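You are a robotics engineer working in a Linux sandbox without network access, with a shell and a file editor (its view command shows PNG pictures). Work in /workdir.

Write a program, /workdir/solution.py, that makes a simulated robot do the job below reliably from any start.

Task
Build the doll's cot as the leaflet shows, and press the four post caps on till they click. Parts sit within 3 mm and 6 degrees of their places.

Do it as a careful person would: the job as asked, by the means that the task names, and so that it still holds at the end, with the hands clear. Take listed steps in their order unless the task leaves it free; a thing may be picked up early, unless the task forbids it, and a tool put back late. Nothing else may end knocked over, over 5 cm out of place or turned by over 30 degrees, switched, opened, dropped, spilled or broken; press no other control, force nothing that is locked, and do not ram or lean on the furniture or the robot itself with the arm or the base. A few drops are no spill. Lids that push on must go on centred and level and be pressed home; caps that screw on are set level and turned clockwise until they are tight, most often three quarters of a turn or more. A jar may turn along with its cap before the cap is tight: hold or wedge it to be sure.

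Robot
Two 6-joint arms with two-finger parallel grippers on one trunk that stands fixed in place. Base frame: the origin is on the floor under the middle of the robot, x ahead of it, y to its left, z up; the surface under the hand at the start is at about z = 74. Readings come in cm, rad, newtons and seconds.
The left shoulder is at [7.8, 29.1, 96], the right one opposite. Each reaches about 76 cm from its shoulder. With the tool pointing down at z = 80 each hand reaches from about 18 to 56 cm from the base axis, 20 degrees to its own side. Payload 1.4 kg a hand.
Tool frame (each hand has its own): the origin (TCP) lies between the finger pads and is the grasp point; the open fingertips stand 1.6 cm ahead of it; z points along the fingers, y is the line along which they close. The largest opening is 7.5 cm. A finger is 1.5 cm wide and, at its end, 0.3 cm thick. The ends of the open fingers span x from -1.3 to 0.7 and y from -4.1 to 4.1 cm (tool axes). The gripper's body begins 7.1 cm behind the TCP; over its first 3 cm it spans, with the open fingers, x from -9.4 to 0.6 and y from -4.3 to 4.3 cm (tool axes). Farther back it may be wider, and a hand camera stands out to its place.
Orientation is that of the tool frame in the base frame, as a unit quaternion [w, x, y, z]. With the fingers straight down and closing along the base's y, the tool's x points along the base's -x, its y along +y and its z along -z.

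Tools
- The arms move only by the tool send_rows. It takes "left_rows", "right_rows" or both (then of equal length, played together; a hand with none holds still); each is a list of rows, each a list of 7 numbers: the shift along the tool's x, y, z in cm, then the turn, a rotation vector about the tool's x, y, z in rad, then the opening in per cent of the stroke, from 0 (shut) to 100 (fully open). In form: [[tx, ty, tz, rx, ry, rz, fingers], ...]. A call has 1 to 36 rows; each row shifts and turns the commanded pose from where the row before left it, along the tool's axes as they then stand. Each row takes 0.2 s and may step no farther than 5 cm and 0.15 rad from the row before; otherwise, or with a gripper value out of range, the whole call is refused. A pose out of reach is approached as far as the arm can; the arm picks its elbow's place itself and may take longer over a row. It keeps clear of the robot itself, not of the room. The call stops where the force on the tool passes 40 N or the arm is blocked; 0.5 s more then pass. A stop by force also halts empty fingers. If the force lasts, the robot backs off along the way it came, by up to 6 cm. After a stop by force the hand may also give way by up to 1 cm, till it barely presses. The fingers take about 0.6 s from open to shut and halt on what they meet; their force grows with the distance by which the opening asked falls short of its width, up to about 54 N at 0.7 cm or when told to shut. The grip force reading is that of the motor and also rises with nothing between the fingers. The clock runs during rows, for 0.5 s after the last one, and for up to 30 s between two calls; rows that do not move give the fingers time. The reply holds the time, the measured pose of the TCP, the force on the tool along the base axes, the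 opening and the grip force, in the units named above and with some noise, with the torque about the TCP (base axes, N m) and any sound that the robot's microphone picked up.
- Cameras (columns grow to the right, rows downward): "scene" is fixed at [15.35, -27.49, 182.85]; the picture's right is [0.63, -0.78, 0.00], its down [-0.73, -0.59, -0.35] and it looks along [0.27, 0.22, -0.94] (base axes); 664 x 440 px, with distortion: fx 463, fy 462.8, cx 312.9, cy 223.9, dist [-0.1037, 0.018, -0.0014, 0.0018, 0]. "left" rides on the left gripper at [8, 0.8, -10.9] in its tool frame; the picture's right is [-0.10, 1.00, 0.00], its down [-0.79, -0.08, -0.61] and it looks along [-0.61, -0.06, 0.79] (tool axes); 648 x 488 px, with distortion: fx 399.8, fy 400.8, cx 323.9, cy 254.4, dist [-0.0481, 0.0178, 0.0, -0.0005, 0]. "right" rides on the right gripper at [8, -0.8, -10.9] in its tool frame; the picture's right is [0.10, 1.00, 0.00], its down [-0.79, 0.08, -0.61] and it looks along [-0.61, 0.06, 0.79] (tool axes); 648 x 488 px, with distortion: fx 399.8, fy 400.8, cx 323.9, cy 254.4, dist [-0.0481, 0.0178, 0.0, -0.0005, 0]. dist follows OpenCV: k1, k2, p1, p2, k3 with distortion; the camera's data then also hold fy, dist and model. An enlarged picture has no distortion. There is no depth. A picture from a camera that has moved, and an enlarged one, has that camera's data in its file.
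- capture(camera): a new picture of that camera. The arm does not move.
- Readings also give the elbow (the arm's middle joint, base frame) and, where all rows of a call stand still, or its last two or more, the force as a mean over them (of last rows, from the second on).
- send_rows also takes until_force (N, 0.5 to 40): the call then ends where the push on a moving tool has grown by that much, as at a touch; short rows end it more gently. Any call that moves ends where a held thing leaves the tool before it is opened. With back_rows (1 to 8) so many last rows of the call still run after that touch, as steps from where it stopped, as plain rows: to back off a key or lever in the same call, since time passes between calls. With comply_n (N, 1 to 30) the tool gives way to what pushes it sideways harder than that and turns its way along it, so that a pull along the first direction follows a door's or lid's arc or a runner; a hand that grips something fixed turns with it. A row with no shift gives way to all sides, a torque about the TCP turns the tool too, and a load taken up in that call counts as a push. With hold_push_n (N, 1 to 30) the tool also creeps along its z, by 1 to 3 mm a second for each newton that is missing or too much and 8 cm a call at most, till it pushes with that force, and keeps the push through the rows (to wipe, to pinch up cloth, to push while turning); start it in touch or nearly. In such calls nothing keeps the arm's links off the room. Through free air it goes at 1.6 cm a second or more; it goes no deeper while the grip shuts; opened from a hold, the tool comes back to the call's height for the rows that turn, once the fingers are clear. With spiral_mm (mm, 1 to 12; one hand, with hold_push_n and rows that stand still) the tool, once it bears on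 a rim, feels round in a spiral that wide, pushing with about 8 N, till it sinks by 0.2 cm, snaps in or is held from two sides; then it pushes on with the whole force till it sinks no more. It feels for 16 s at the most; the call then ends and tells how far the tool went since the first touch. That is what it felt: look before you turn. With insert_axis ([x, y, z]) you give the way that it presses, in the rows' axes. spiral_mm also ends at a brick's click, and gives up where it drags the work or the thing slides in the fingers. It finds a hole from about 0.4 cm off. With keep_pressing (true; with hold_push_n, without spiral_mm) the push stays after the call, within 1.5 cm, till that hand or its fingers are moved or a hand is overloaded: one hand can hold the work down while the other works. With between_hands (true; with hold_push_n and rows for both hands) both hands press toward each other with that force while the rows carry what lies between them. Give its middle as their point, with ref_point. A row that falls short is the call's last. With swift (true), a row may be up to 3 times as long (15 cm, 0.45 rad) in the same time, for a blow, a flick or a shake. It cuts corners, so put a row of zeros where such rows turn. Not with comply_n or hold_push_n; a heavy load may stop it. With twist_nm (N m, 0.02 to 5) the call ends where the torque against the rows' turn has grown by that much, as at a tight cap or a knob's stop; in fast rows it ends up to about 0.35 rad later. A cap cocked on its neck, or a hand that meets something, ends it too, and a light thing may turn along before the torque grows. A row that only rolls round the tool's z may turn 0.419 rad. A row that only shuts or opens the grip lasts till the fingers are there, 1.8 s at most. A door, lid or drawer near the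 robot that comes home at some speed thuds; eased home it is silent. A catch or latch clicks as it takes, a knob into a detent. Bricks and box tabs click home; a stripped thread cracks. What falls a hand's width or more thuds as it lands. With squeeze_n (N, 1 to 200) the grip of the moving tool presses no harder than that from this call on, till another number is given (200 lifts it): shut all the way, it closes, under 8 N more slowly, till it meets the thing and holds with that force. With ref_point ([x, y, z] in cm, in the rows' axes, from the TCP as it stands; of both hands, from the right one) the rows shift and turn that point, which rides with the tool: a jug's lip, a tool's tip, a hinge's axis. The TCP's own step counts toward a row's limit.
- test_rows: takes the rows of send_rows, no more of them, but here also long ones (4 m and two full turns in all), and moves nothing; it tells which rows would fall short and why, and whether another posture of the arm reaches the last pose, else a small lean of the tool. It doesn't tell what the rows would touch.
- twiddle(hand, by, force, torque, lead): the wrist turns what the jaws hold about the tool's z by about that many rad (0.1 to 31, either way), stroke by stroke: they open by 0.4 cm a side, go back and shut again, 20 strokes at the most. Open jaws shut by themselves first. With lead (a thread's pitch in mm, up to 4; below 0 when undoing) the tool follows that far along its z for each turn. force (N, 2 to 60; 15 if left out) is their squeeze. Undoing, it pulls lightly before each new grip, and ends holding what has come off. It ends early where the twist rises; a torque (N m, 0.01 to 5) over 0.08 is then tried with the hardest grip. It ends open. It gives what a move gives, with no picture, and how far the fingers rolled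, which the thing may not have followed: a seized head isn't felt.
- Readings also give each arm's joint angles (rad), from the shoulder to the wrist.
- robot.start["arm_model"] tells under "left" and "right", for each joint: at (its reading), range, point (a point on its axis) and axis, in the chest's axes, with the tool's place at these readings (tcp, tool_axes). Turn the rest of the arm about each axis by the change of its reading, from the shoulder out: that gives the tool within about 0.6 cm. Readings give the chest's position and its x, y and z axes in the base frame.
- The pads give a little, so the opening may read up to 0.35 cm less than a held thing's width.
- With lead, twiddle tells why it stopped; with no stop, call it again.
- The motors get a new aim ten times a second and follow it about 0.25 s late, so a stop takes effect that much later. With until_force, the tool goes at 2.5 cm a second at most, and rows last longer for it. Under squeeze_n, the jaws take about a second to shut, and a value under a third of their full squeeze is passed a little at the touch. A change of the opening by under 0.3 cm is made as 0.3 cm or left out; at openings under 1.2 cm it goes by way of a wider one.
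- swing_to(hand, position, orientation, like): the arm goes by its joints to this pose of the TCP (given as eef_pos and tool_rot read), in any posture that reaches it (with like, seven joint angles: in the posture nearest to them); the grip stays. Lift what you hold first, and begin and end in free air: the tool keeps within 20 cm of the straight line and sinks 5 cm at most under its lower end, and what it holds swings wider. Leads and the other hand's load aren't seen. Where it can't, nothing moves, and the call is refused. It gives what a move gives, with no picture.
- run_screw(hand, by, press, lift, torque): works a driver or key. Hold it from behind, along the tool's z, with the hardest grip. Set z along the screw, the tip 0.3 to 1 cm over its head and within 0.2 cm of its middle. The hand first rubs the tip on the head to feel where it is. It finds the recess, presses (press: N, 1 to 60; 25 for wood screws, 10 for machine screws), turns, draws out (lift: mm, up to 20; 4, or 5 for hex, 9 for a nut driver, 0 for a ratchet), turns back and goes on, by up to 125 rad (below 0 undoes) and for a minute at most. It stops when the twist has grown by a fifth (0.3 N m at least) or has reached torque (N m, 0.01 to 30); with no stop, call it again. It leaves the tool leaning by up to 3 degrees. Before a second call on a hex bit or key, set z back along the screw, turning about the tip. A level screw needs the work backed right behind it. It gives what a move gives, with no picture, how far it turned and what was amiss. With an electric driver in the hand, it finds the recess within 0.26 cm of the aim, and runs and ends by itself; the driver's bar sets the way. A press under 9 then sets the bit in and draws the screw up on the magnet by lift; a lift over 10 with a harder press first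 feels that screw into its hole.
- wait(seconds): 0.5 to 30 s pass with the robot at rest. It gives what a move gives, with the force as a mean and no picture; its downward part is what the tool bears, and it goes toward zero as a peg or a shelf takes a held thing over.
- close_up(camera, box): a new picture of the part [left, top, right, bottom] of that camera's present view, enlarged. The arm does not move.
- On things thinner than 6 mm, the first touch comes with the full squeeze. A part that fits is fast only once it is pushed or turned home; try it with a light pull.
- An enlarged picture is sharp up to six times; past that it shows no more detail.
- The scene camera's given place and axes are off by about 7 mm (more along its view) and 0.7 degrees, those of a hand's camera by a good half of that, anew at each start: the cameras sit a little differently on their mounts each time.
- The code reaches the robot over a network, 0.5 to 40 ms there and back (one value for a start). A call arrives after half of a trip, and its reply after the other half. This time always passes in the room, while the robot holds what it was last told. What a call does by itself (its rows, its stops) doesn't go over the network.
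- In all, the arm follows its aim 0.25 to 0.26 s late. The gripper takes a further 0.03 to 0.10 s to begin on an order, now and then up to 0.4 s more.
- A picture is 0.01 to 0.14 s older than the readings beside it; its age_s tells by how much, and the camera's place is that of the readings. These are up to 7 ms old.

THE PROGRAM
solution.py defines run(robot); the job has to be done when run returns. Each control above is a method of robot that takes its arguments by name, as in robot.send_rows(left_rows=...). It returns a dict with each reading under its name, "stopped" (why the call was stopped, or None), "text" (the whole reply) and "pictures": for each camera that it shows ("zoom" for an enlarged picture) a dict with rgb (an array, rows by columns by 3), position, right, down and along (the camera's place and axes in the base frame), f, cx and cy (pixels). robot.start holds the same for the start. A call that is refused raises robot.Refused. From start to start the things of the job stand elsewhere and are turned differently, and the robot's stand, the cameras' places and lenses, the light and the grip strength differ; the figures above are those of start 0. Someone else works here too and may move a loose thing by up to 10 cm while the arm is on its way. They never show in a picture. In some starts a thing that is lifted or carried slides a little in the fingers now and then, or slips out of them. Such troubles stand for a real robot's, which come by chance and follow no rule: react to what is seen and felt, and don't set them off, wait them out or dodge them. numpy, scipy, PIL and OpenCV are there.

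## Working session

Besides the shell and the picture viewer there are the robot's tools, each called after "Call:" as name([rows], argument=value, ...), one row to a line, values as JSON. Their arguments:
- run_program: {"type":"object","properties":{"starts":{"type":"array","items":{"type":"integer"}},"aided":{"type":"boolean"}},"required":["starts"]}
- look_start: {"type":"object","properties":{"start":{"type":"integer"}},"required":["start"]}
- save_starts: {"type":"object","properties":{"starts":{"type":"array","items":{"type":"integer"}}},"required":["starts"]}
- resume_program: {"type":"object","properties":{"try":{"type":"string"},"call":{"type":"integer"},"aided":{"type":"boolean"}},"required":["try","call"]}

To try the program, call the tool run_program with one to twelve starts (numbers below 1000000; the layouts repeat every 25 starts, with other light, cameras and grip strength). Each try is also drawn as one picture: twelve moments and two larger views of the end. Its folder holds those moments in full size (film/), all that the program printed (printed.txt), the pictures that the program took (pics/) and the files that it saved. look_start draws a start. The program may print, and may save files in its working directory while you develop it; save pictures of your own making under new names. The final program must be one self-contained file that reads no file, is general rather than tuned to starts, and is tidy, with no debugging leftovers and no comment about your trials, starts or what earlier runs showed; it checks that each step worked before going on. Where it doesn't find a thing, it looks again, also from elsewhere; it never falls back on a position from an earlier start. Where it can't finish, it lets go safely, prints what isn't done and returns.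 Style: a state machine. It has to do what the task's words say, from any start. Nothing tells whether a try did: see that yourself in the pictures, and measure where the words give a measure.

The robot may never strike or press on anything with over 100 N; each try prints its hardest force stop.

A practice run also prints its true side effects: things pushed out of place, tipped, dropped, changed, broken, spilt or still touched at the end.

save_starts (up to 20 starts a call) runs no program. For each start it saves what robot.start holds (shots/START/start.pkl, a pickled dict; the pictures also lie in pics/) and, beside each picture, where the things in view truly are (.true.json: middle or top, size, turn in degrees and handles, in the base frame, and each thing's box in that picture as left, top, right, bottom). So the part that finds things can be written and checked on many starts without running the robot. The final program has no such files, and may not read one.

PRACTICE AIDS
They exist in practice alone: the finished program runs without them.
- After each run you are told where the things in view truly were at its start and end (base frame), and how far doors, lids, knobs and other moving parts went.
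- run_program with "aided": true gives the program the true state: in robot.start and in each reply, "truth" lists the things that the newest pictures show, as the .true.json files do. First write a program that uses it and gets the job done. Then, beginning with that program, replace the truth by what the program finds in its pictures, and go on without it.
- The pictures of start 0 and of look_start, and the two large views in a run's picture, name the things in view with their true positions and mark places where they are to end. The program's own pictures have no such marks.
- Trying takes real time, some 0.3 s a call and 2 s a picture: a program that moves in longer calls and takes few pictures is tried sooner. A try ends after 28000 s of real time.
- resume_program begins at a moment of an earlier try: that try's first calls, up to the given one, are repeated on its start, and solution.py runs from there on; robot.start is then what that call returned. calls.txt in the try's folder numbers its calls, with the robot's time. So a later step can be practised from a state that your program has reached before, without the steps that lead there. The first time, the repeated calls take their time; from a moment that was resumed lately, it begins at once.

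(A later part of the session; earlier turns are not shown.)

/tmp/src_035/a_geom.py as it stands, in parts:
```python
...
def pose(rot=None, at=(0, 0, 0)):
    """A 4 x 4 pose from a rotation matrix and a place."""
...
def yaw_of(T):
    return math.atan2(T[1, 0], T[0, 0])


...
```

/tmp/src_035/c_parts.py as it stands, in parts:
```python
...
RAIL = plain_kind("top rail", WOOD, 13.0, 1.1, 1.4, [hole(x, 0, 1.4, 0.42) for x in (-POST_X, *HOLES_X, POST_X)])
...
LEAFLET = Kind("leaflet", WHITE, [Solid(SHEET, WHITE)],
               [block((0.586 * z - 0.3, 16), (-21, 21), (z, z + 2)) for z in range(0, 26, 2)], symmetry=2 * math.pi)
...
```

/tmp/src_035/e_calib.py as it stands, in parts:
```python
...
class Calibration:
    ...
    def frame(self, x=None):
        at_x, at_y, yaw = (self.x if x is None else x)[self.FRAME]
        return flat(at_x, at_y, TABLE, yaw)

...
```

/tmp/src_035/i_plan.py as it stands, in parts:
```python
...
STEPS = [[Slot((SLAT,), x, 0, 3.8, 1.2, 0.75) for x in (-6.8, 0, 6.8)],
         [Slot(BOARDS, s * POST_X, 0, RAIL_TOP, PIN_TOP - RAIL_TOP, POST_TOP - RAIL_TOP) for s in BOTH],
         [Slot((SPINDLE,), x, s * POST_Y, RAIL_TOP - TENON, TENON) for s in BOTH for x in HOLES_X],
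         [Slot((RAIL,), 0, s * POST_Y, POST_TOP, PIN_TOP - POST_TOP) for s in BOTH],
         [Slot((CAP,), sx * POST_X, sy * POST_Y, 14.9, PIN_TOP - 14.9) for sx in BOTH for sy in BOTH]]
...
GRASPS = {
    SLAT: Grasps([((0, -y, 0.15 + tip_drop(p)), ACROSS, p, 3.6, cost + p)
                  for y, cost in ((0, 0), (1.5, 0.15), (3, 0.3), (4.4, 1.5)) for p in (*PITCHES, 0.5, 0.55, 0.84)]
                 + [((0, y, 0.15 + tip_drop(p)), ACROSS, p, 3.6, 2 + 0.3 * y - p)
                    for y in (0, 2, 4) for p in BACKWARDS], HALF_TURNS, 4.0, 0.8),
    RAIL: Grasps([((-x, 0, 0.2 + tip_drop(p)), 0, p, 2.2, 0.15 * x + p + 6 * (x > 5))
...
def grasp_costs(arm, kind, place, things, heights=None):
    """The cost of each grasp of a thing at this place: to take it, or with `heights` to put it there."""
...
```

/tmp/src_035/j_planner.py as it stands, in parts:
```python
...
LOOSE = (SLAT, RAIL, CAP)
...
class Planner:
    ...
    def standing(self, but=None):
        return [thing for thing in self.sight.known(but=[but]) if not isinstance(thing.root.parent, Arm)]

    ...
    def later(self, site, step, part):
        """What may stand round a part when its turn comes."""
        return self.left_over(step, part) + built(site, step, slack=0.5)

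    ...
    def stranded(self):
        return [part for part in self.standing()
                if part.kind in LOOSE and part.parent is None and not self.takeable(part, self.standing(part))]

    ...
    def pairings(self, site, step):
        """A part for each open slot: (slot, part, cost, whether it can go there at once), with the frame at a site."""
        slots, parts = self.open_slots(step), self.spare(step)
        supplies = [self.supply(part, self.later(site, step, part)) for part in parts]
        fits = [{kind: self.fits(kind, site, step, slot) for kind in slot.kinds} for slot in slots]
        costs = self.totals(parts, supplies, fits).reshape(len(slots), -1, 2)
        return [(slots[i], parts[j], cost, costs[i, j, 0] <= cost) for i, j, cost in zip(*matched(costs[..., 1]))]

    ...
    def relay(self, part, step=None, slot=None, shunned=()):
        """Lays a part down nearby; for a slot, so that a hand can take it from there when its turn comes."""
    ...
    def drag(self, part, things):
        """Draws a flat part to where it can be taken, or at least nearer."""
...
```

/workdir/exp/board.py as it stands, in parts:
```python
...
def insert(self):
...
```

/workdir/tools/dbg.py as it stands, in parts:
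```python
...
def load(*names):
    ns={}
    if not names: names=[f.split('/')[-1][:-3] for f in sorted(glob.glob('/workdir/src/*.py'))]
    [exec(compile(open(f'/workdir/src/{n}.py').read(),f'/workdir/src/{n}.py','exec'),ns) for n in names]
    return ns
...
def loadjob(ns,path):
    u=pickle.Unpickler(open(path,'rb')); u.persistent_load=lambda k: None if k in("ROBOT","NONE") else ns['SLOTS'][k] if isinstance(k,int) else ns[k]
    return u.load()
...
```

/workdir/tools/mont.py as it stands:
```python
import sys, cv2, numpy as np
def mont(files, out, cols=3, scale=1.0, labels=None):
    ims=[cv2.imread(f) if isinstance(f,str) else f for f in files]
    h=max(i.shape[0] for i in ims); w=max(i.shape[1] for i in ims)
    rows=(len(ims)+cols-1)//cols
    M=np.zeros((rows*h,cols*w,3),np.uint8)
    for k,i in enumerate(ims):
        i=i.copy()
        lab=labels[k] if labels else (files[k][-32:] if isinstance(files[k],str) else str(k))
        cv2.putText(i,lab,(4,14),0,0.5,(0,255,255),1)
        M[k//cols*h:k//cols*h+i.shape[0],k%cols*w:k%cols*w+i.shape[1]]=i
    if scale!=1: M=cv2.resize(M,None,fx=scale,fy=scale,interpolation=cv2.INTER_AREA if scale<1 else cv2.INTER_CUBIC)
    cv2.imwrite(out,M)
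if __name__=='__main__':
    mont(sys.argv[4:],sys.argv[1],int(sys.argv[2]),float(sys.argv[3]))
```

View /workdir/runs/035_start501/film.png

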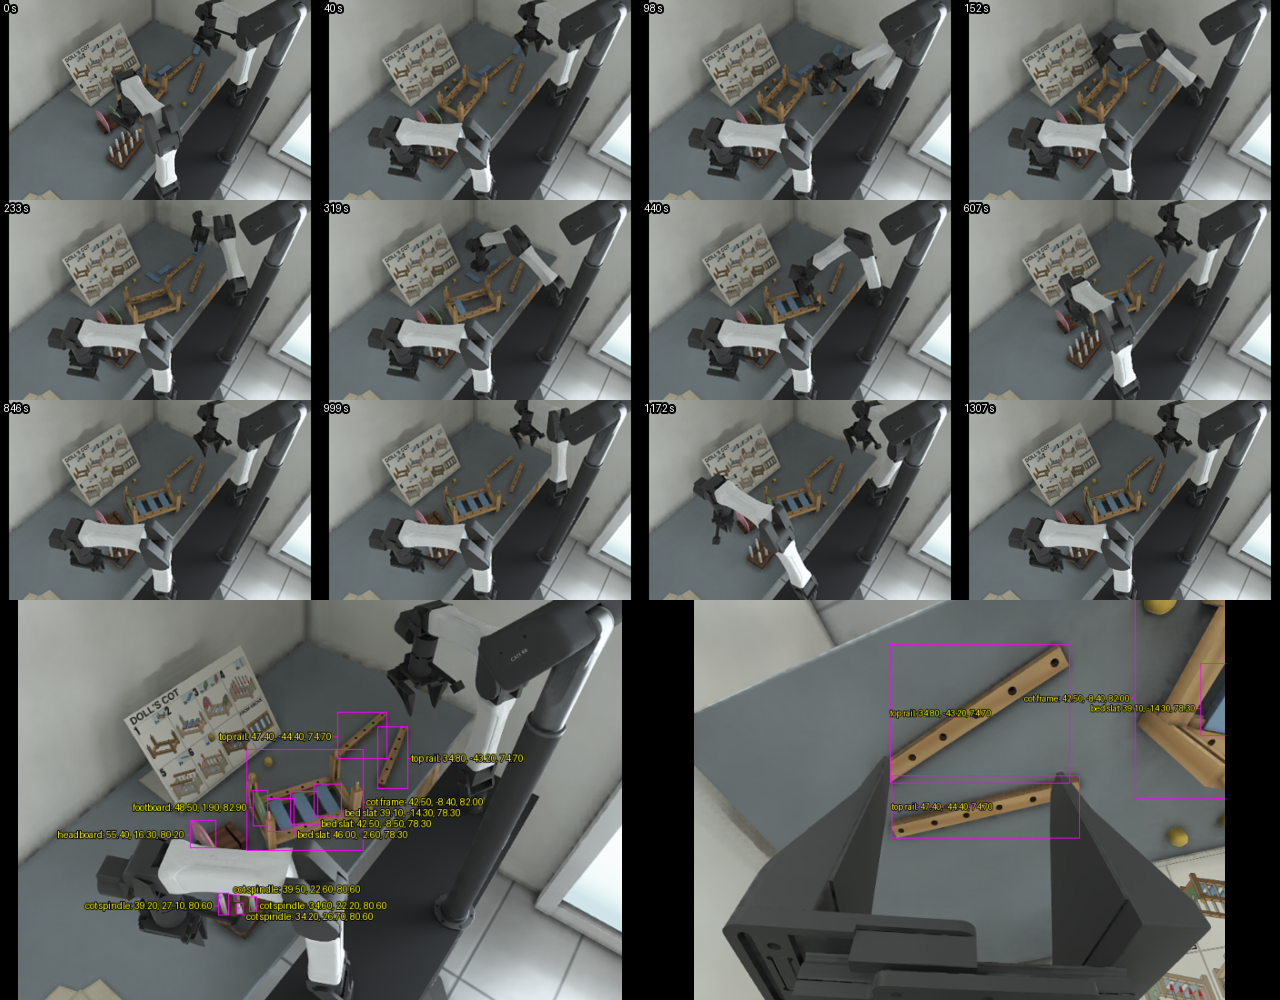

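```bash
cd /workdir && cat src/g_sight.py
```

```text
# ---------------------------------------------------------------- finding things

# How freely things are fitted: shifts in cm and turns in rad, in the room's axes or, in a hand, the tool's.
ON_TABLE = np.array([1.0, 1.0, 0.25, 0.006, 0.006, 0.1])
IN_PLACE = np.array([0.05, 0.05, 0.4, 0.03, 0.03, 0.01])
ASKEW = np.array([0.3, 0.3, 0.6, 0.1, 0.1, 0.05])
IN_HAND = np.array([0.12, 0.06, 0.12, 0.012, 0.01, 0.012])
SLID = np.array([0.6, 0.06, 0.6, 0.012, 0.12, 0.012])
FRAME_MOVED, FRAME_NUDGED = np.array([3.0, 3.0, 0.2]), np.array([0.1, 0.1, 0.008])
FRAME_FLOOR, FINGER_FLOOR = (0.02, 0.001, 0.0), (0.03, 0.01, 0.002)
HELD_FLOOR, WATCHED_FLOOR = (0.02, 0.003, 0.0), (0.03, 0.004, 0.1)


def nudged(T, x):
    """The pose shifted along, and turned about, the room's axes."""
    return shift(*(T[:3, 3] + x[:3])) @ turn(*x[3:]) @ pose(T[:3, :3])


class View:
    """A picture from a hand's camera, with the readings of that moment."""

    def __init__(self, calibration, hand, q, opening, picture):
        self.calibration, self.hand, self.q, self.opening, self.picture = calibration, hand, q, opening, picture

    @property
    def camera(self):
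        return self.calibration.camera(self.hand, self.q)

    def fingers(self):
        return hand_scene(self.calibration.mount(self.hand), self.opening)

    def scene(self, things):
        back = inv(self.camera)
        return [(thing.kind.body, back @ thing.pose) for thing in things] + self.fingers()

    def ground(self, rays, height):
        """Where rays of the camera meet a level plane, and how far off that is."""
        camera = self.camera
        rays = rays @ camera[:3, :3].T
        distance = (height - camera[2, 3]) / np.minimum(rays[..., 2], -0.05)
        return camera[:3, 3] + rays * distance[..., None], distance


class Sight:
    """The kit's things and where the pictures show them. A thing whose root has no place is not found yet."""

    def __init__(self, link, calibration):
        self.link, self.calibration, self.greys = link, calibration, {hand: [] for hand in SIDE}
        self.frame, self.leaflet, stand, rack = Thing(FRAME), Thing(LEAFLET), Thing(STAND), Thing(RACK)
        self.kit = [self.frame, self.leaflet,
                    *(Thing(kind) for kind in [RAIL] * 2 + [SLAT] * 3 + [CAP] * 4), stand, rack]
        self.kit += [Thing(SPINDLE, place, stand) for place in STAND_PLACES]
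        self.kit += [Thing(kind, place, rack) for kind, place in RACK_PLACES.items()]

    def known(self, but=()):
        return [thing for thing in self.kit if thing.root.place is not None and thing not in but]

    def missing(self):
        return [thing for thing in self.kit if thing.place is None]

    def group(self, root):
        return [root] + [thing for thing in self.kit if thing.parent is root]

    def look(self, arm):
        greys = self.greys[arm.hand]
        picture = Picture(self.link.robot.capture(camera=arm.hand)["pictures"][arm.hand])
        if len(greys) < 7:
            greys.append(picture.grey)
        picture.grey = np.median(greys, axis=0)
        return View(self.calibration, arm.hand, arm.q, arm.opening, picture)

    # ---- the camera's seat on the hand

    def learn_mount(self, views):
        """Finds the open fingers in the mean of some views, where all else is blurred."""
        hand, calibration, picture = views[0].hand, self.calibration, copy.copy(views[0].picture)
        picture.rgb, picture.masks = np.mean([view.picture.rgb for view in views], axis=0), {}
        for view in views:
            view.picture.grey = picture.grey = views[-1].picture.grey
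        tool = inv(calibration.mount(hand))

        def scene_at(T):
            return hand_scene(inv(T), views[0].opening)

        scene = scene_at(tool)
        outlines = [Outline(picture, scene, i) for i in range(2)]
        points = np.vstack([apply(scene[o.index][1], o.points) for o in outlines])[::2]
        across = np.vstack([o.across for o in outlines])[::2].astype(np.float32)
        shifts = np.array(list(itertools.product(*[np.arange(-0.8, 0.81, 0.06)] * 2, np.arange(-1.05, 1.1, 0.15))))
        pixels, dark = picture.project(points + shifts[:, None]).astype(np.float32), picture.mask(METAL, 1)
        inner, outer = (cv2.remap(dark, pixels + d * across, None, cv2.INTER_LINEAR) for d in (-2, 2))
        first = shift(*shifts[np.tanh(2 * (inner - outer)).mean(1).argmax()]) @ tool
        fit = calibration.fit(picture, lambda x: inv(calibration.mount(hand, x)), scene_at, FINGER_FLOOR,
                              (5, 3, 2), first, 2)
        if not fit.good(100, 0.4, 0.1):
            raise Trouble(f"the {hand} camera does not show its fingers")
        calibration.learn(fit)

    # ---- the frame

    def fit_frame(self, view, first):
        calibration, others = self.calibration, self.known(but=[self.frame])
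        rails = [thing for thing in others if thing.kind is RAIL and thing.parent is self.frame]
        others = rails + [thing for thing in others if thing not in rails]
        held = view.scene([thing for thing in others if isinstance(thing.parent, Arm)])
        around = [(thing.kind.body, inv(self.frame.pose) @ thing.pose)
                  for thing in others if not isinstance(thing.parent, Arm)]
        return calibration.fit(view.picture,
                               lambda x: inv(calibration.camera(view.hand, view.q, x)) @ calibration.frame(x),
                               lambda T: [(FRAME.body, T)] + [(body, T @ place) for body, place in around] + held,
                               FRAME_FLOOR, (10, 6, 3, 2), first, 1 + len(rails))

    def frame_guesses(self, view, wide):
        """Poses of the frame before the camera, the likeliest first, and whether the frame would have moved."""
        if self.frame.place is not None:
            yield None, False
            scene = view.scene([self.frame] + self.known(but=[self.frame]))
            first = slide(view.picture, scene, rolls=np.linspace(-0.08, 0.08, 5))[0] @ scene[0][1]
            yield first, False
            yield first, True
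        if wide:
            for T in self.guesses(view, self.frame):
                scene = [(FRAME.body, inv(view.camera) @ T)] + view.fingers()
                yield slide(view.picture, scene, 20, np.linspace(-0.1, 0.1, 7))[0] @ scene[0][1], True

    def sight_frame(self, view, wide=False):
        """Finds the frame in a view and learns from it. Returns the fit, or None."""
        calibration, was = self.calibration, self.frame.place
        calibration.renew_play(view.hand, view.q)
        before = calibration.x.copy(), calibration.P.copy()
        for first, anew in self.frame_guesses(view, wide):
            if anew:
                T = view.camera @ first
                if was is not None and abs(wrap(yaw_of(T) - yaw_of(was))) > math.pi / 2:
                    first, T = first @ turn(z=math.pi), T @ turn(z=math.pi)
                calibration.put_frame(T, FRAME_MOVED)
                self.frame.place = calibration.frame()
            fit = self.fit_frame(view, first)
            if fit.good(200 if anew else 50, 0.55 if anew else 0.5 + 10 / (fit.count + 1)) and norm(fit.x) < 6:
                calibration.learn(fit)
                self.frame.place = calibration.frame()
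                return fit
            (calibration.x, calibration.P), self.frame.place = (v.copy() for v in before), was
        return None

    # ---- loose things

    def seeds(self, view, root):
        """Places on the table where a view shows the thing's colour and nothing known accounts for it."""
        kind, picture = root.kind, view.picture
        if kind is LEAFLET:
            return [self.frame.pose[:2, 3] + [behind, 0] for behind in (16, 26, 36)], 10.0
        free = ~picture.cover(view.scene(self.known(but=self.group(root))), 4)
        v, u = np.nonzero((picture.mask(kind.material, 4)[:free.shape[0], :free.shape[1]] > 0.6) & free)
        level = TABLE + min(kind.height / 2, 5)
        points, distance = view.ground(picture.rays(4 * np.c_[u, v] + 1.5), level)
        area = (4 / picture.f[0]) ** 2 * distance ** 3 / (view.camera[2, 3] - level)
        cell, seeds = max(3.0, 0.6 * kind.half.max()), []
        cells = np.floor(points[:, :2] / cell)
        for one in np.unique(cells[(distance < 85) & (points[:, 0] > 8)], axis=0):
            inside = (cells == one).all(1)
            if area[inside].sum() > min(0.5 * kind.half.prod(), 0.12 * cell ** 2):
                seeds.append((area[inside].sum(), points[inside, :2].mean(0)))
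        return [seed for _, seed in sorted(seeds, key=lambda s: -s[0])[:24]], cell

    def guesses(self, view, root):
        """Poses at which the thing's outline lies on its colours, best first."""
        members = [(thing.kind.body, np.eye(4) if thing is root else thing.place) for thing in self.group(root)]
        members, back, fingers = members[:1] if root is self.frame else members, inv(view.camera), view.fingers()
        kind, middle = root.kind, np.array([0, 0, min(root.kind.height / 2, 5)])
        period = 2 * math.pi if kind is RACK else kind.symmetry
        pitch = min(1.7 / kind.half.max(), 0.3)
        yaws = np.linspace(-0.3, 0.3, 9) if kind is LEAFLET else np.arange(0, period + 0.01, pitch)

        def slid(T, reach):
            was = apply(back @ T, middle)
            M, score = slide(view.picture, [(body, back @ T @ place) for body, place in members] + fingers,
                             view.picture.f[0] * reach / norm(was), shrink=4, tracked=len(members))
            return score, flat(*view.ground(unit(apply(M, was)), TABLE + middle[2])[0][:2], TABLE, yaw_of(T))

        seeds, reach = self.seeds(view, root)
        found = []
        for seed in seeds:
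            T = max((slid(flat(*seed, TABLE, yaw), reach) for yaw in yaws), key=lambda guess: guess[0])[1]
            closer = [slid(T @ turn(z=d), 2.0) for d in (-0.08, -0.04, 0, 0.04, 0.08)]
            found.append(max(closer, key=lambda guess: guess[0]))
        return [T for score, T in sorted(found, key=lambda guess: -guess[0])[:4] if score > 0.2]

    def fit_loose(self, view, root, reaches=(10, 6, 3, 2)):
        """Fits a thing on the table, with all that stands in it."""
        group, back, start = self.group(root), inv(view.camera), root.pose
        members = [(thing.kind.body, inv(start) @ thing.pose) for thing in group]
        start, rest = flat(*start[:2, 3], TABLE, yaw_of(start)), view.scene(self.known(but=group) + BODY)

        def scene_of(x):
            T = back @ nudged(start, x)
            return [(body, T @ place) for body, place in members] + rest

        fit = Fit(view.picture, scene_of, ON_TABLE, reaches, len(members))
        fit.pose = nudged(start, fit.x)
        return fit

    def agreement(self, views, root):
        """The share of the thing's outline that all the views confirm."""
        group = self.group(root)
        scenes = [(view.picture, view.scene(group + self.known(but=group) + BODY)) for view in views]
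        outlines = [Outline(picture, scene, i, most=100).search(3) for picture, scene in scenes
                    for i in range(len(group))]
        return joined(outlines, "coloured").sum() / ((~joined(outlines, "faint")).sum() + 10)

    def plausible(self, root):
        """Whether a thing can be where it seems: near the robot, and not inside another thing."""
        waist = skin_balls(root.kind, np.eye(4)) * [1, 1, 0, 0] + [0, 0, min(root.kind.height / 2, 1.2), 0]
        return root.kind is LEAFLET or (min(norm((root.pose[:3, 3] - shoulder(hand))[:2]) for hand in SIDE) < 85
                                        and clearance(root.pose, waist, self.known(but=self.group(root)))[0] > -0.35)

    def find(self, root, views):
        """Searches the views for a thing that has no place."""
        for view in views:
            for T in self.guesses(view, root):
                root.place = T
                fit = self.fit_loose(view, root)
                root.place = fit.pose
                if (fit.good(30, 0.35 if root.kind is LEAFLET else 0.6) and self.plausible(root)
                        and self.agreement(views, root) > 0.45):
                    return fit
            root.place = None
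        return None

    def sight_loose(self, view, root, wide=True):
        """Finds a thing on the table anew, where it was or, if `wide`, elsewhere in the view."""
        was, group = root.place, self.group(root)
        scene = view.scene(group + self.known(but=group) + BODY)
        for reach in (0, 50)[:1 + wide]:
            if reach:
                middle = apply(slide(view.picture, scene, reach, tracked=len(group))[0] @ scene[0][1],
                               (0, 0, root.kind.height / 2))
                root.place = flat(*view.ground(unit(middle), TABLE + root.kind.height / 2)[0][:2], TABLE, yaw_of(was))
            fit = self.fit_loose(view, root, (16, 10, 6, 3, 2))
            if fit.good(30, 0.6, 0.3):
                root.place = fit.pose
                return fit
        root.place = None
        return wide and self.find(root, [view])

    def nearest_first(self, views, point):
        """The views that have a point well inside their picture."""
        seen = [(apply(inv(view.camera), point), view) for view in views]
        return [view for at, view in sorted(seen, key=lambda s: norm(s[0]))
                if at[2] > 5 and view.picture.inside(view.picture.project(at), 25)]

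    def fit_leaflet(self, views):
        """The lines printed on the leaflet can pass for its edges, so it is also tried farther to each side."""
        leaflet, was = self.leaflet, self.leaflet.place
        options = [(self.agreement(views, leaflet), was)]
        for aside in np.linspace(-16, 16, 17):
            for view in self.nearest_first(views, apply(was, (5, aside, 8)))[:4]:
                leaflet.place = was @ shift(y=aside)
                leaflet.place = self.fit_loose(view, leaflet, (24, 16, 10, 6, 3, 2)).pose
                options.append((self.agreement(views, leaflet), leaflet.place))
        leaflet.place = max(options, key=lambda option: option[0])[1]

    def take_stock(self, views):
        """Finds what has no place yet, and places the rest anew. Tells whether the frame is among them."""
        if self.frame.place is None:
            views = sorted(views, key=lambda view: -view.picture.mask(WOOD, 4).sum())
            first = next((view for view in views if self.sight_frame(view, wide=True)), None)
            if first is None:
                return False
            for view in sorted(views, key=lambda view: view.hand != first.hand):
                if view is not first:
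                    self.sight_frame(view)
        for root in self.kit[1:]:
            if root.parent is None and (root.place is not None or self.find(root, views)):
                for view in self.nearest_first(views, apply(root.pose, (0, 0, root.kind.height / 2)))[:4]:
                    fit = self.fit_loose(view, root)
                    if fit.good(30, 0.6, 0.4):
                        root.place = fit.pose
                        break
        if self.leaflet.place is not None:
            self.fit_leaflet(views)
        return True

    # ---- parts in a hand or in the frame

    def fit_placed(self, view, part, askew=False):
        """Fits a part in the frame: about where it should be, or `askew` from several heights."""
        back, rest, fits = inv(view.camera), view.scene(self.known(but=[part])), []
        for height in (0, 0.6, 1.2, 2.4) if askew else (0,):
            start = raised(part.pose, height)
            fits.append(Fit(view.picture, lambda x: [(part.kind.body, back @ nudged(start, x))] + rest,
                            *((ASKEW, (16, 10, 6, 3, 2)) if askew else (IN_PLACE, (8, 4, 2)))))
            fits[-1].pose = nudged(start, fits[-1].x)
        return max(fits, key=lambda fit: fit.hits)

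    def sight_held(self, view, part):
        """Finds how a part lies between the fingers, also after it has slid. Returns the fit, or None."""
        calibration, arm, rest = self.calibration, part.parent, view.scene(self.known(but=[part]))
        calibration.renew_play(arm.hand, arm.q)
        before, floor = calibration.P, HELD_FLOOR if view.hand == arm.hand else WATCHED_FLOOR

        def seen_at(x):
            camera = calibration.camera(view.hand, view.q, x)
            return inv(camera) @ calibration.tool(arm.hand, arm.q, x) @ calibration.held(x)

        def fitted(spread, reaches, first=None):
            calibration.P = before.copy()
            calibration.doubt(calibration.HELD, spread)
            return calibration.fit(view.picture, seen_at, lambda T: [(part.kind.body, T)] + rest, floor, reaches,
                                   first), calibration.P

        fit, doubted = fitted(IN_HAND / 5, (8, 4, 2))
        if not fit.good(25, 0.75, 0.4) or norm(fit.x) > 3:
            now = seen_at(calibration.x)
            tries = [((12, 6, 3, 2), now, 1.18), ((30, 18, 10, 6, 3, 2), now, 1.18)]
            tries += [((16, 10, 6, 3, 2), now @ shift(z=-sunk), 1.18) for sunk in (1.0, 2.0) if part.kind in BOARDS]
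            if differs(calibration.held(), calibration.gripped, 0.2, 0.015):
                tries.append(((8, 4, 2), now @ inv(calibration.held()) @ calibration.gripped, 1.08))
            for reaches, first, better in tries:
                slid = fitted(SLID, reaches, first)
                if slid[0].hits > better * fit.hits + 3 * (norm(slid[0].x) - norm(fit.x)):
                    fit, doubted = slid
        # In the hand's shadow a spindle does not look white.
        shaded = part.kind is SPINDLE and fit.count >= 25 and fit.share > 0.75
        if not (shaded or fit.good(25, 0.5, 0.0)):
            calibration.P = before
            return None
        calibration.P = doubted
        calibration.learn(fit)
        part.place = calibration.held()
        return fit
```

```bash
cd /workdir && grep -n "" runs/035_start521/log.txt | grep -v "frame in\|loose in" | tail -70 | cut -c1-200; grep -n "rail" runs/035_start521/log.txt | head -40 | cut -c1-200
```

```text
570:[822 p184 160s]   held in 184 n=107 0.89 0.82 0.65 x=0.1 [-0.017  0.006 -0.051 -0.    -0.004  0.001] ERR None
571:[822 p184 160s] miss [-0.022  0.039 -0.127 -0.019 -0.016  0.001]
572:[827 p184 160s]   press -1.213496091321116
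573:[827 p184 160s] == seat
574:[828 p184 160s]   down 0.060803839980238195
575:[829 p184 160s]   home -0.05001276800925325 [1.3, -1.8, 5.6] 
576:[832 p184 160s] == check
578:[833 p185 161s] placed 119 0.97 [ 0.009  0.007 -0.013 -0.012 -0.008 -0.   ] None 0.92 other 116 115 [-0.067  0.093 -0.42  -0.007 -0.004  0.   ]
579:[833 p185 161s] == go_on
580:[833 p185 161s] == choose
581:[833 p185 162s] == approach right top rail [ 46. -58.] to [ 0.  -6.4 13.5] pitch 0.45 at [0.  0.  1.8] cost 2.1
583:[838 p186 162s]   loose top rail 186 n=301 1.00 1.00 0.99 x=0.1
585:[840 p187 162s]   loose top rail 187 n=185 0.99 0.99 0.93 x=0.2
586:[840 p187 162s] change [-0.184  0.115  0.022  0.     0.001 -0.006]
587:[840 p187 162s] == grip
588:[844 p187 162s] descent [ 0.006 -0.236 -0.124 -0.013  0.015  0.015]
589:[848 p187 162s] grasp miss [-0.045  0.081  0.107  0.031  0.035  0.001]
590:[850 p187 162s] opening 2.12 2.2
591:[851 p187 162s] == carry right top rail [ 46. -58.] to [ 0.  -6.4 13.5] pitch 0.45 at [0.  0.  1.8] cost 2.1
593:[855 p189 162s]   held in 189 n=169 0.93 0.90 0.79 x=0.6 [ 0.031  0.011  0.054  0.    -0.003 -0.001] ERR None
595:[857 p190 162s]   held in 190 n=169 0.96 0.93 0.83 x=0.3 [ 0.027  0.013  0.069  0.001 -0.004 -0.001] ERR None
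596:[857 p190 162s] == enter
598:[863 p191 163s]   held in 191 n=169 0.95 0.91 0.82 x=0.2 [ 0.025  0.013  0.074  0.001 -0.005 -0.001] ERR None
599:[863 p191 163s] miss [ 0.013  0.145 -0.078  0.03   0.032  0.003]
601:[868 p192 163s]   held in 192 n=169 0.95 0.93 0.83 x=0.2 [ 0.024  0.014  0.078  0.001 -0.005 -0.001] ERR None
602:[868 p192 163s] miss [ 0.034  0.056  0.042  0.012 -0.04   0.002]
603:[873 p192 163s]   press -1.8298427225214056
604:[873 p192 163s] == seat
605:[874 p192 163s]   down 0.09030433758753986
606:[875 p192 163s]   home -0.12169766856345632 [0.5, 0.8, 5.3] 
607:[878 p192 163s] == check
609:[879 p193 163s] placed 171 0.99 [-0.001 -0.003  0.009  0.001  0.    -0.   ] None 0.99 other 168 169 [-0.012 -0.02   0.02  -0.001 -0.001 -0.   ]
610:[879 p193 163s] == go_on
611:[879 p193 163s] == choose
612:[879 p193 164s] TROUBLE there is no way to go on
613:[879 p193 164s] == recover
614:[881 p193 164s] == choose
615:[881 p193 179s] TROUBLE there is no way to go on
616:[881 p193 179s] == recover
617:[883 p193 179s] == choose
618:[883 p193 195s] TROUBLE there is no way to go on
619:[883 p193 195s] == recover
620:[885 p193 195s] == choose
621:[885 p193 195s] == search
623:[888 p194 196s] == choose
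624:[888 p194 210s] TROUBLE there is no way to go on
625:[888 p194 210s] == recover
626:[890 p194 210s] == choose
627:[890 p194 226s] TROUBLE there is no way to go on
628:[890 p194 226s] == recover
629:[892 p194 226s] == choose
630:[892 p194 241s] TROUBLE there is no way to go on
631:[892 p194 241s] == recover
632:[894 p194 241s] == choose
633:[894 p194 241s] == search
635:[896 p195 241s] == choose
636:[896 p195 255s] TROUBLE there is no way to go on
637:[896 p195 255s] == recover
638:[898 p195 255s] == choose
639:[898 p195 270s] TROUBLE there is no way to go on
640:[898 p195 270s] == recover
641:[900 p195 270s] == choose
642:[900 p195 284s] TROUBLE there is no way to go on
643:[900 p195 284s] == recover
644:[902 p195 284s] == choose
645:[902 p195 284s] == search
647:[904 p196 284s] == choose
648:[904 p196 300s] TROUBLE there is no way to go on
649:[904 p196 300s] == give_up
650:[905 p196 300s] end
32:[63 p26 35s] == approach right top rail [ 70. -48.] to [ 65.7 -48.4  74. ] pitch 0.75 at [ 0.1 -1.3  2.2] cost 18.7
34:[66 p27 35s]   loose top rail 27 n=364 0.99 0.98 0.97 x=0.1
36:[68 p28 36s]   loose top rail 28 False
38:[71 p29 36s]   loose top rail 29 n=359 0.96 0.96 0.53 x=1.2
40:[73 p30 36s]   loose top rail 30 n=367 0.99 0.98 0.77 x=0.3
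43:[73 p30 36s] == approach right top rail [ 71. -41.] to [ 67.6 -38.8  74. ] pitch 0.75 at [ 0.1 -1.4  2.2] cost 19.9
45:[76 p31 37s]   loose top rail 31 n=376 0.99 0.99 0.91 x=0.3
47:[78 p32 37s]   loose top rail 32 n=202 0.96 0.94 0.55 x=0.3
54:[88 p33 37s]   loose top rail 33 n=375 0.99 0.99 0.97 x=0.1
69:[111 p36 61s] == approach right top rail [ 68. -39.] to [ 66.4 -25.5  74. ] pitch 0.75 at [-13.7   0.4   2.2] cost 21.2
71:[114 p37 61s]   loose top rail 37 n=370 0.99 0.99 0.95 x=0.1
73:[116 p38 61s]   loose top rail 38 n=143 0.98 0.97 0.91 x=0.3
80:[126 p39 62s]   loose top rail 39 n=373 0.97 0.96 0.62 x=0.8
581:[833 p185 162s] == approach right top rail [ 46. -58.] to [ 0.  -6.4 13.5] pitch 0.45 at [0.  0.  1.8] cost 2.1
583:[838 p186 162s]   loose top rail 186 n=301 1.00 1.00 0.99 x=0.1
585:[840 p187 162s]   loose top rail 187 n=185 0.99 0.99 0.93 x=0.2
591:[851 p187 162s] == carry right top rail [ 46. -58.] to [ 0.  -6.4 13.5] pitch 0.45 at [0.  0.  1.8] cost 2.1
```

```bash
cd /workdir && ls runs/035_start521/ | grep state_ | grep choose | sed -n '1,8p;20,26p'; ls runs/035_start521/ | grep state_ | tail -3; cat tools/dbg.py | head -70
```

```text
state_0046_choose.pk
state_0063_choose.pk
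state_0073_choose.pk
state_0088_choose.pk
state_0111_choose.pk
state_0126_choose.pk
state_0193_choose.pk
state_0238_choose.pk
state_0833_choose.pk
state_0879_choose.pk
state_0881_choose.pk
state_0883_choose.pk
state_0885_choose.pk
state_0888_choose.pk
state_0890_choose.pk
state_0904_choose.pk
state_0904_give_up.pk
state_end.pk
import cv2, numpy as np, pickle, json, sys, glob
sys.path.insert(0,'/workdir/tools')
from mont import mont
np.set_printoptions(precision=3,suppress=True,linewidth=170)
def load(*names):
    ns={}
    if not names: names=[f.split('/')[-1][:-3] for f in sorted(glob.glob('/workdir/src/*.py'))]
    [exec(compile(open(f'/workdir/src/{n}.py').read(),f'/workdir/src/{n}.py','exec'),ns) for n in names]
    return ns
def loadpic(path):
    d=json.load(open(path.replace('.png','.json'))); d['rgb']=cv2.imread(path)[:,:,::-1]; return d
def draw(ns,pic,scene,outlines=(),k=2,wire=True):
    im=cv2.resize(pic.rgb[:,:,::-1].astype(np.uint8),None,fx=k,fy=k,interpolation=cv2.INTER_CUBIC)
    P=lambda p:(int(round((p[0]+0.5)*k-0.5)),int(round((p[1]+0.5)*k-0.5)))
    if wire:
      for body,T in scene:
        if not len(body.samples): continue
        pts=ns['apply'](T,body.samples[:,:3]); px=pic.project(pts); ok=pic.inside(px)&(pts[:,2]>1)
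        n=body.samples[:,6:].reshape(-1,2,3)@T[:3,:3].T; fc=np.einsum('nij,nj->ni',n,pts)<0
        ok&=(fc[:,0]!=fc[:,1])|((n[:,0]*n[:,1]).sum(1)<0.8)
        d,_=ns['cast'](scene,ns['unit'](pts[ok])); vis=d>np.linalg.norm(pts[ok],axis=1)-0.1
        for p in px[ok][vis]: cv2.circle(im,P(p),1,(255,255,0),-1)
    for o in outlines:
        m=np.full(len(o.points),9.); m[o.found]=abs(o.misses(scene[o.index][1]))[o.found]
        px=pic.project(ns['apply'](scene[o.index][1],o.points))
        for p,e in zip(px,m): cv2.circle(im,P(p),1,(0,255,0) if e<1 else (0,0,255),-1)
    return im
import io
def loadjob(ns,path):
    u=pickle.Unpickler(open(path,'rb')); u.persistent_load=lambda k: None if k in("ROBOT","NONE") else ns['SLOTS'][k] if isinstance(k,int) else ns[k]
    return u.load()
def truth_of(s):
    th={}
    for c in ['scene','left','right']:
        for t in json.load(open(f'/workdir/shots/{s%25}/pics/000_{c}.true.json'))['things']: th[(t['name'],tuple(t['centre']))]=t
    return list(th.values())
def runpic(run,n):
    fs=sorted(glob.glob(f'/workdir/runs/{run}/pics/*.png')); return fs[n]
def views_of(ns,d,cal):
    fs=[f for f in sorted(glob.glob(d+'/pics/*.png'),key=lambda f:int(f.split('/')[-1].split('_')[0])) if not f.split('/')[-1].startswith('000')]
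    V=pickle.load(open(d+'/views.pk','rb'))
    def get(n):
        v=[v for v in V if v['pic']==n][0]
        w=ns['View'](cal,v['hand'],v['q'],v['opening'],ns['Picture'](loadpic(fs[n-1]),v['grey'])); w.truth=v['truth']; w.number=n; return w
    return get
def restore(ns,d,n,state=None):
    """job as it was just before picture n was used; the view"""
    V=pickle.load(open(d+'/views.pk','rb')); v=[v for v in V if v['pic']==n][0]
    fs=sorted(f for f in glob.glob(d+'/state_[0-9]*.pk') if int(f.split('/')[-1].split('_')[1])<v['call'])
    import os; fs.sort(key=os.path.getmtime)
    job,_,_=loadjob(ns,state or fs[-1]); job.calibration.x=v['x'].copy()
    if 'P' in v: job.calibration.P=v['P'].copy(); job.calibration.gripped=v['gripped']; job.link.readings=v['readings']
    else:
        T=ns['forward'](v['hand'],v['q']); x,y,z,w=ns['Rotation'].from_matrix(T[:3,:3]).as_quat()
        job.link.readings=dict(job.link.readings); job.link.readings.update({v['hand']+'_eef_pos':T[:3,3],v['hand']+'_tool_rot':[w,x,y,z]})
    job.sight.frame.place=job.calibration.frame()
    for t in job.sight.kit:
        if isinstance(t.parent,ns['Arm']): t.place=job.calibration.held()
    return job,views_of(ns,d,job.calibration)(n)
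def spyfits(ns):
    fits=[]; init=ns['Fit'].__init__
    def f(self,*a,**k):
        init(self,*a,**k); fits.append(self); print('   fit',self.count,self.hits,round(self.share,2),round(self.colour,2),round(self.support,2),self.x.round(2))
    ns['Fit'].__init__=f; return fits
```

```bash
cd /workdir && cat > /tmp/r.py <<'EOF'
import sys,time; sys.path.insert(0,'/workdir/tools')
from dbg import *
ns=load(); globals().update(ns); ns['dbg']=lambda *a:None
for f in ('0111','0126','0879'):
    job,_,_=loadjob(ns,f'runs/035_start521/state_{f}_choose.pk')
    P=job.planner
    print('=====',f,'frame',job.frame.pose[:2,3],yaw_of(job.frame.pose))
    for t in job.sight.kit:
        if (t.kind in LOOSE or t.kind is LEAFLET) and t.parent is None: print('  ',t.kind.name,t.pose[:2,3].round(1),round(yaw_of(t.pose),2))
    rail=max((t for t in job.sight.kit if t.kind is RAIL),key=lambda t:t.pose[0,3]); G=GRASPS[RAIL]
    print('stranded',[t.kind.name for t in P.stranded()])
    for name,things in (('now',P.standing(rail)),('later',P.later(job.frame.pose,STEPS[3],rail)),('none',[])):
      for a in P.arms.values():
        c=grasp_costs(a,RAIL,rail.pose,things)
        print(name,a.hand,[(G.poses[i,j,0,3].round(1),round(G.pitches[i],2),round(c[i,j],1)) for i,j in zip(*np.where(np.isfinite(c)))])
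    print([(p.pose[:2,3].round(1).tolist(),round(c,1),d) for _,p,c,d in P.pairings(job.frame.pose,STEPS[3])])
    slot=[s for s,p,_,_ in P.pairings(job.frame.pose,STEPS[3]) if p is rail][0]
    e=P.relay(rail,STEPS[3],slot); print('relay',e and (e.cost,e.target[:2,3]))
    e=P.relay(rail); print('relay any',e and (e.cost,e.target[:2,3]))
    e=P.drag(rail,P.standing(rail)); print('drag',e and (e.cost,e.target[:2,3]))
EOF
python3 /tmp/r.py 2>&1 | sed 's/np.float64//g'
```

```text
===== 0111 frame [ 46.441 -13.67 ] 0.7858290101240654
   leaflet [ 76.  -23.6] 0.03
   top rail [ 46.1 -58. ] 1.49
   top rail [ 67.6 -39.4] 1.62
   slat [ 57.2 -64. ] 1.83
   slat [ 49.3 -33. ] 1.24
   slat [ 58.  -41.1] 1.65
   post cap [ 45.2 -40.3] -0.0
   post cap [ 40.2 -46.1] -0.05
   post cap [ 63.7 -32.3] -0.01
   post cap [ 31.8 -10.5] 0.08
stranded ['top rail']
now left []
now right []
later left []
later right []
none left []
none right []
[([46.1, -58.0], (2.1), np.True_), ([67.6, -39.4], (9.2), np.False_)]
relay None
relay any None
drag ((21.219671488048203), array([ 66.4  , -25.454]))
===== 0126 frame [ 46.445 -13.648] 0.7855723415282829
   leaflet [ 76.  -23.6] 0.03
   top rail [ 46.1 -58. ] 1.49
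   top rail [ 66.6 -26.6] 1.6
   slat [ 57.2 -64. ] 1.83
   slat [ 49.3 -33. ] 1.24
   slat [ 58.  -41.1] 1.65
   post cap [ 45.2 -40.3] -0.0
   post cap [ 40.2 -46.1] -0.05
   post cap [ 63.7 -32.3] -0.01
   post cap [ 31.8 -10.5] 0.08
stranded ['top rail']
now left []
now right []
later left []
later right []
none left []
none right []
[([46.1, -58.0], (2.1), np.True_), ([66.6, -26.6], (9.2), np.False_)]
relay None
relay any None
drag None
===== 0879 frame [ 46.319 -13.399] 0.7838247709288182
   leaflet [ 76.  -23.6] 0.03
   top rail [ 66.6 -26.6] 1.6
   post cap [ 45.2 -40.3] -0.0
   post cap [ 40.2 -46.1] -0.05
   post cap [ 63.7 -32.3] -0.01
   post cap [ 31.8 -10.5] 0.08
stranded ['top rail']
now left []
now right []
later left []
later right []
none left []
none right []
[([66.6, -26.6], (9.2), np.False_)]
relay None
relay any None
drag None
```

```bash
cd /workdir && for d in runs/0{28,29,30,31,32,33,35}_*; do [ -f $d/log.txt ] && grep -H "LOST\|is gone\|left the tool" $d/log.txt | cut -c1-190; done; ls -d runs/0{28,29,30,31,32,33,35}_* | wc -l
```

```text
runs/028_start106/log.txt:[79 p26 26s] TROUBLE the post cap is gone
runs/028_start106/log.txt:[100 p34 28s] TROUBLE the post cap is gone
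runs/028_start106/log.txt:[125 p44 30s] TROUBLE the post cap is gone
runs/028_start106/log.txt:[156 p56 32s] TROUBLE the post cap is gone
runs/028_start106/log.txt:[167 p60 33s] TROUBLE the post cap is gone
runs/028_start106/log.txt:[190 p67 35s] TROUBLE the post cap is gone
runs/028_start106/log.txt:[201 p71 36s] TROUBLE the post cap is gone
runs/028_start106/log.txt:[225 p78 37s] TROUBLE the post cap is gone
runs/028_start113/log.txt:[1021 p237 73s] TROUBLE the frame is gone
runs/028_start113/log.txt:[1684 p534 576s] STOPPED stopped in row 7 (right hand): the held thing left the tool; the commanded pose is now the measured one
runs/028_start113/log.txt:[1685 p534 576s] TROUBLE the right arm stopped in row 7 (right hand): the held thing left the tool; the commanded pose is now the measured one
runs/028_start113/log.txt:[1686 p534 576s] LOST top rail [ 39.347 -27.934  96.069]
runs/028_start113/log.txt:[1926 p638 820s] STOPPED stopped in row 6 (right hand): the held thing left the tool; the commanded pose is now the measured one
runs/028_start113/log.txt:[1927 p638 820s] TROUBLE the right arm stopped in row 6 (right hand): the held thing left the tool; the commanded pose is now the measured one
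runs/028_start113/log.txt:[1928 p638 820s] LOST top rail [ 46.346 -28.614  78.149]
runs/028_start113/log.txt:[1957 p645 836s] TROUBLE the frame is gone
runs/028_start113/log.txt:[2036 p671 879s] TROUBLE the frame is gone
runs/028_start113/log.txt:[2053 p677 897s] TROUBLE the frame is gone
runs/028_start113/log.txt:[2801 p980 1450s] TROUBLE the frame is gone
runs/028_start113/log.txt:[2989 p1047 1572s] TROUBLE the frame is gone
runs/030_start130/log.txt:[892 p216 75s] STOPPED stopped in row 6 (right hand): the held thing left the tool; the commanded pose is now the measured one
runs/030_start130/log.txt:[893 p216 75s] TROUBLE the right arm stopped in row 6 (right hand): the held thing left the tool; the commanded pose is now the measured one
runs/030_start130/log.txt:[894 p216 75s] LOST top rail [ 41.087 -66.163  86.649]
runs/030_start130/log.txt:[926 p224 78s] STOPPED stopped in row 7 (right hand): the held thing left the tool; the commanded pose is now the measured one
runs/030_start130/log.txt:[927 p224 78s] TROUBLE the right arm stopped in row 7 (right hand): the held thing left the tool; the commanded pose is now the measured one
runs/030_start130/log.txt:[928 p224 79s] LOST top rail [ 28.957 -56.428  89.187]
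runs/031_start221/log.txt:[837 p185 121s] STOPPED stopped in row 6 (right hand): the held thing left the tool; the commanded pose is now the measured one
runs/031_start221/log.txt:[838 p185 121s] TROUBLE the right arm stopped in row 6 (right hand): the held thing left the tool; the commanded pose is now the measured one
runs/031_start221/log.txt:[839 p185 121s] LOST top rail [ 45.609 -58.164  88.417]
runs/032_start305/log.txt:[64 p21 47s] STOPPED stopped in row 8 (right hand): the held thing left the tool; the commanded pose is now the measured one
runs/032_start305/log.txt:[65 p21 47s] TROUBLE the right arm stopped in row 8 (right hand): the held thing left the tool; the commanded pose is now the measured one
runs/032_start305/log.txt:[66 p21 47s] LOST slat [ 56.858 -57.662  91.145]
runs/032_start307/log.txt:[68 p24 24s] TROUBLE the slat is gone
runs/032_start308/log.txt:[944 p205 86s] STOPPED stopped in row 8 (right hand): the held thing left the tool; the commanded pose is now the measured one
runs/032_start308/log.txt:[945 p205 86s] TROUBLE the right arm stopped in row 8 (right hand): the held thing left the tool; the commanded pose is now the measured one
runs/032_start308/log.txt:[946 p205 86s] LOST top rail [ 21.497 -47.417  90.373]
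runs/032_start308/log.txt:[1062 p244 100s] TROUBLE the top rail is gone
runs/033_start405/log.txt:[64 p21 36s] STOPPED stopped in row 7 (right hand): the held thing left the tool; the commanded pose is now the measured one
runs/033_start405/log.txt:[65 p21 36s] TROUBLE the right arm stopped in row 7 (right hand): the held thing left the tool; the commanded pose is now the measured one
runs/033_start405/log.txt:[66 p21 36s] LOST slat [ 58.742 -58.485  86.887]
runs/033_start406/log.txt:[197 p44 83s] STOPPED stopped in row 7 (right hand): the held thing left the tool; the commanded pose is now the measured one
runs/033_start406/log.txt:[198 p44 83s] TROUBLE the right arm stopped in row 7 (right hand): the held thing left the tool; the commanded pose is now the measured one
runs/033_start406/log.txt:[199 p44 83s] LOST frame [ 39.959 -11.558  80.955]
runs/033_start406/log.txt:[269 p73 176s] TROUBLE the frame is gone
runs/033_start418/log.txt:[964 p189 131s] STOPPED stopped in row 6 (right hand): the held thing left the tool; the commanded pose is now the measured one
runs/033_start418/log.txt:[965 p189 131s] TROUBLE the right arm stopped in row 6 (right hand): the held thing left the tool; the commanded pose is now the measured one
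runs/033_start418/log.txt:[966 p189 131s] LOST top rail [ 41.17  -60.821  77.657]
runs/035_start501/log.txt:[349 p76 67s] STOPPED stopped in row 6 (left hand): the held thing left the tool; the commanded pose is now the measured one
runs/035_start501/log.txt:[350 p76 67s] TROUBLE the left arm stopped in row 6 (left hand): the held thing left the tool; the commanded pose is now the measured one
runs/035_start501/log.txt:[350 p76 67s] LOST headboard [54.057 16.825 78.287]
runs/035_start513/log.txt:[117 p32 72s] TROUBLE the post cap is gone
runs/035_start524/log.txt:[734 p152 91s] TROUBLE the spindle stand is gone
76
```

```bash
cd /workdir && python3 tools/brief.py runs/035_start{506,512,518,523,513,503,524} | grep '#\|!' | cut -c1-700
```

```text
# runs/035_start506
956 r ost cap p0.00 c4.4 !966 the right arm fell short!
# runs/035_start512
989 l ost cap p0.75 c6.4 desc(-0.4,0.4,-1.3) !999 the hand is held up over the post cap!
# runs/035_start518
439 r otboard p0.95 c10.1 !457 the hand is held up at the footboard!
1138 r ost cap p0.68 c4.2 none227 none228 none229. none230. P-0.34 none231 none232. none233. none234. P-0.32 none235 none236. none237. none238. P-0.35 none239 none240. P-0.34 none241 none242. P-0.32 none243 none244. none245. none246. P-0.36 none247 !1282 the post cap does not go in! none249 none250 none251. none252. none253. P-0.26 none254 none255. none256. P-0.26 none257 none258. none259. none260. P-0.29 none261 none262. none263. none264. P-0.35 none265 none266. P-0.39 none267 none268. none269. P-0.30 none270 !1415 the post cap does not go in! none271 set (0.5,-0.1,0.01)
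# runs/035_start523
701 l spindle p0.45 c1.8 none153 none154 none155. none156 none158 none157 !739 the spindle is out of sight! none160 none161 none162. P-0.31 none163 none164. P-1.23 H-0.03 ok n113 s0.96 z0.07 T(0.9,113.0,109.0,-0)
# runs/035_start513
110 r ost cap p0.75 c4.3 none30 none31 none32 !117 the post cap is gone! SEARCH119
# runs/035_start503
682 r spindle p0.30 c1.9 none141 none142 none143. P-0.56 H0.63 H0.55 H0.46 none144 !725 the spindle sticks! none146 none147 none148. P-0.51 H0.66 H0.58 H0.52 none149 !753 the spindle sticks! none151 none152 none153. P-1.26 H-0.08 ok n118 s0.92 z0.05 T(0.9,116.0,109.0,-0)
# runs/035_start524
726 r spindle p0.00 c1.7 none150 none151 none152 !734 the spindle stand is gone! SEARCH736
780 r spindle p0.60 c2.6 desc(0.6,0.4,0.5) none166 none167 none168. P-0.19 none169 none170. none171. none172. P-0.16 none173 none174. none175. none176 none178 none177 !864 the spindle is out of sight! none180 none181 none182. none183. none184. P-0.13 none185 none186. none187. P-0.22 none188 none189. none190. none191. P-1.09 H-0.02 ok n119 s0.98 z0.13 T(0.9,114.0,117.0,-0)
1164 r ost cap p0.00 c4.2 desc(0.4,0.6,0.2) !1180 the right arm fell short!
```

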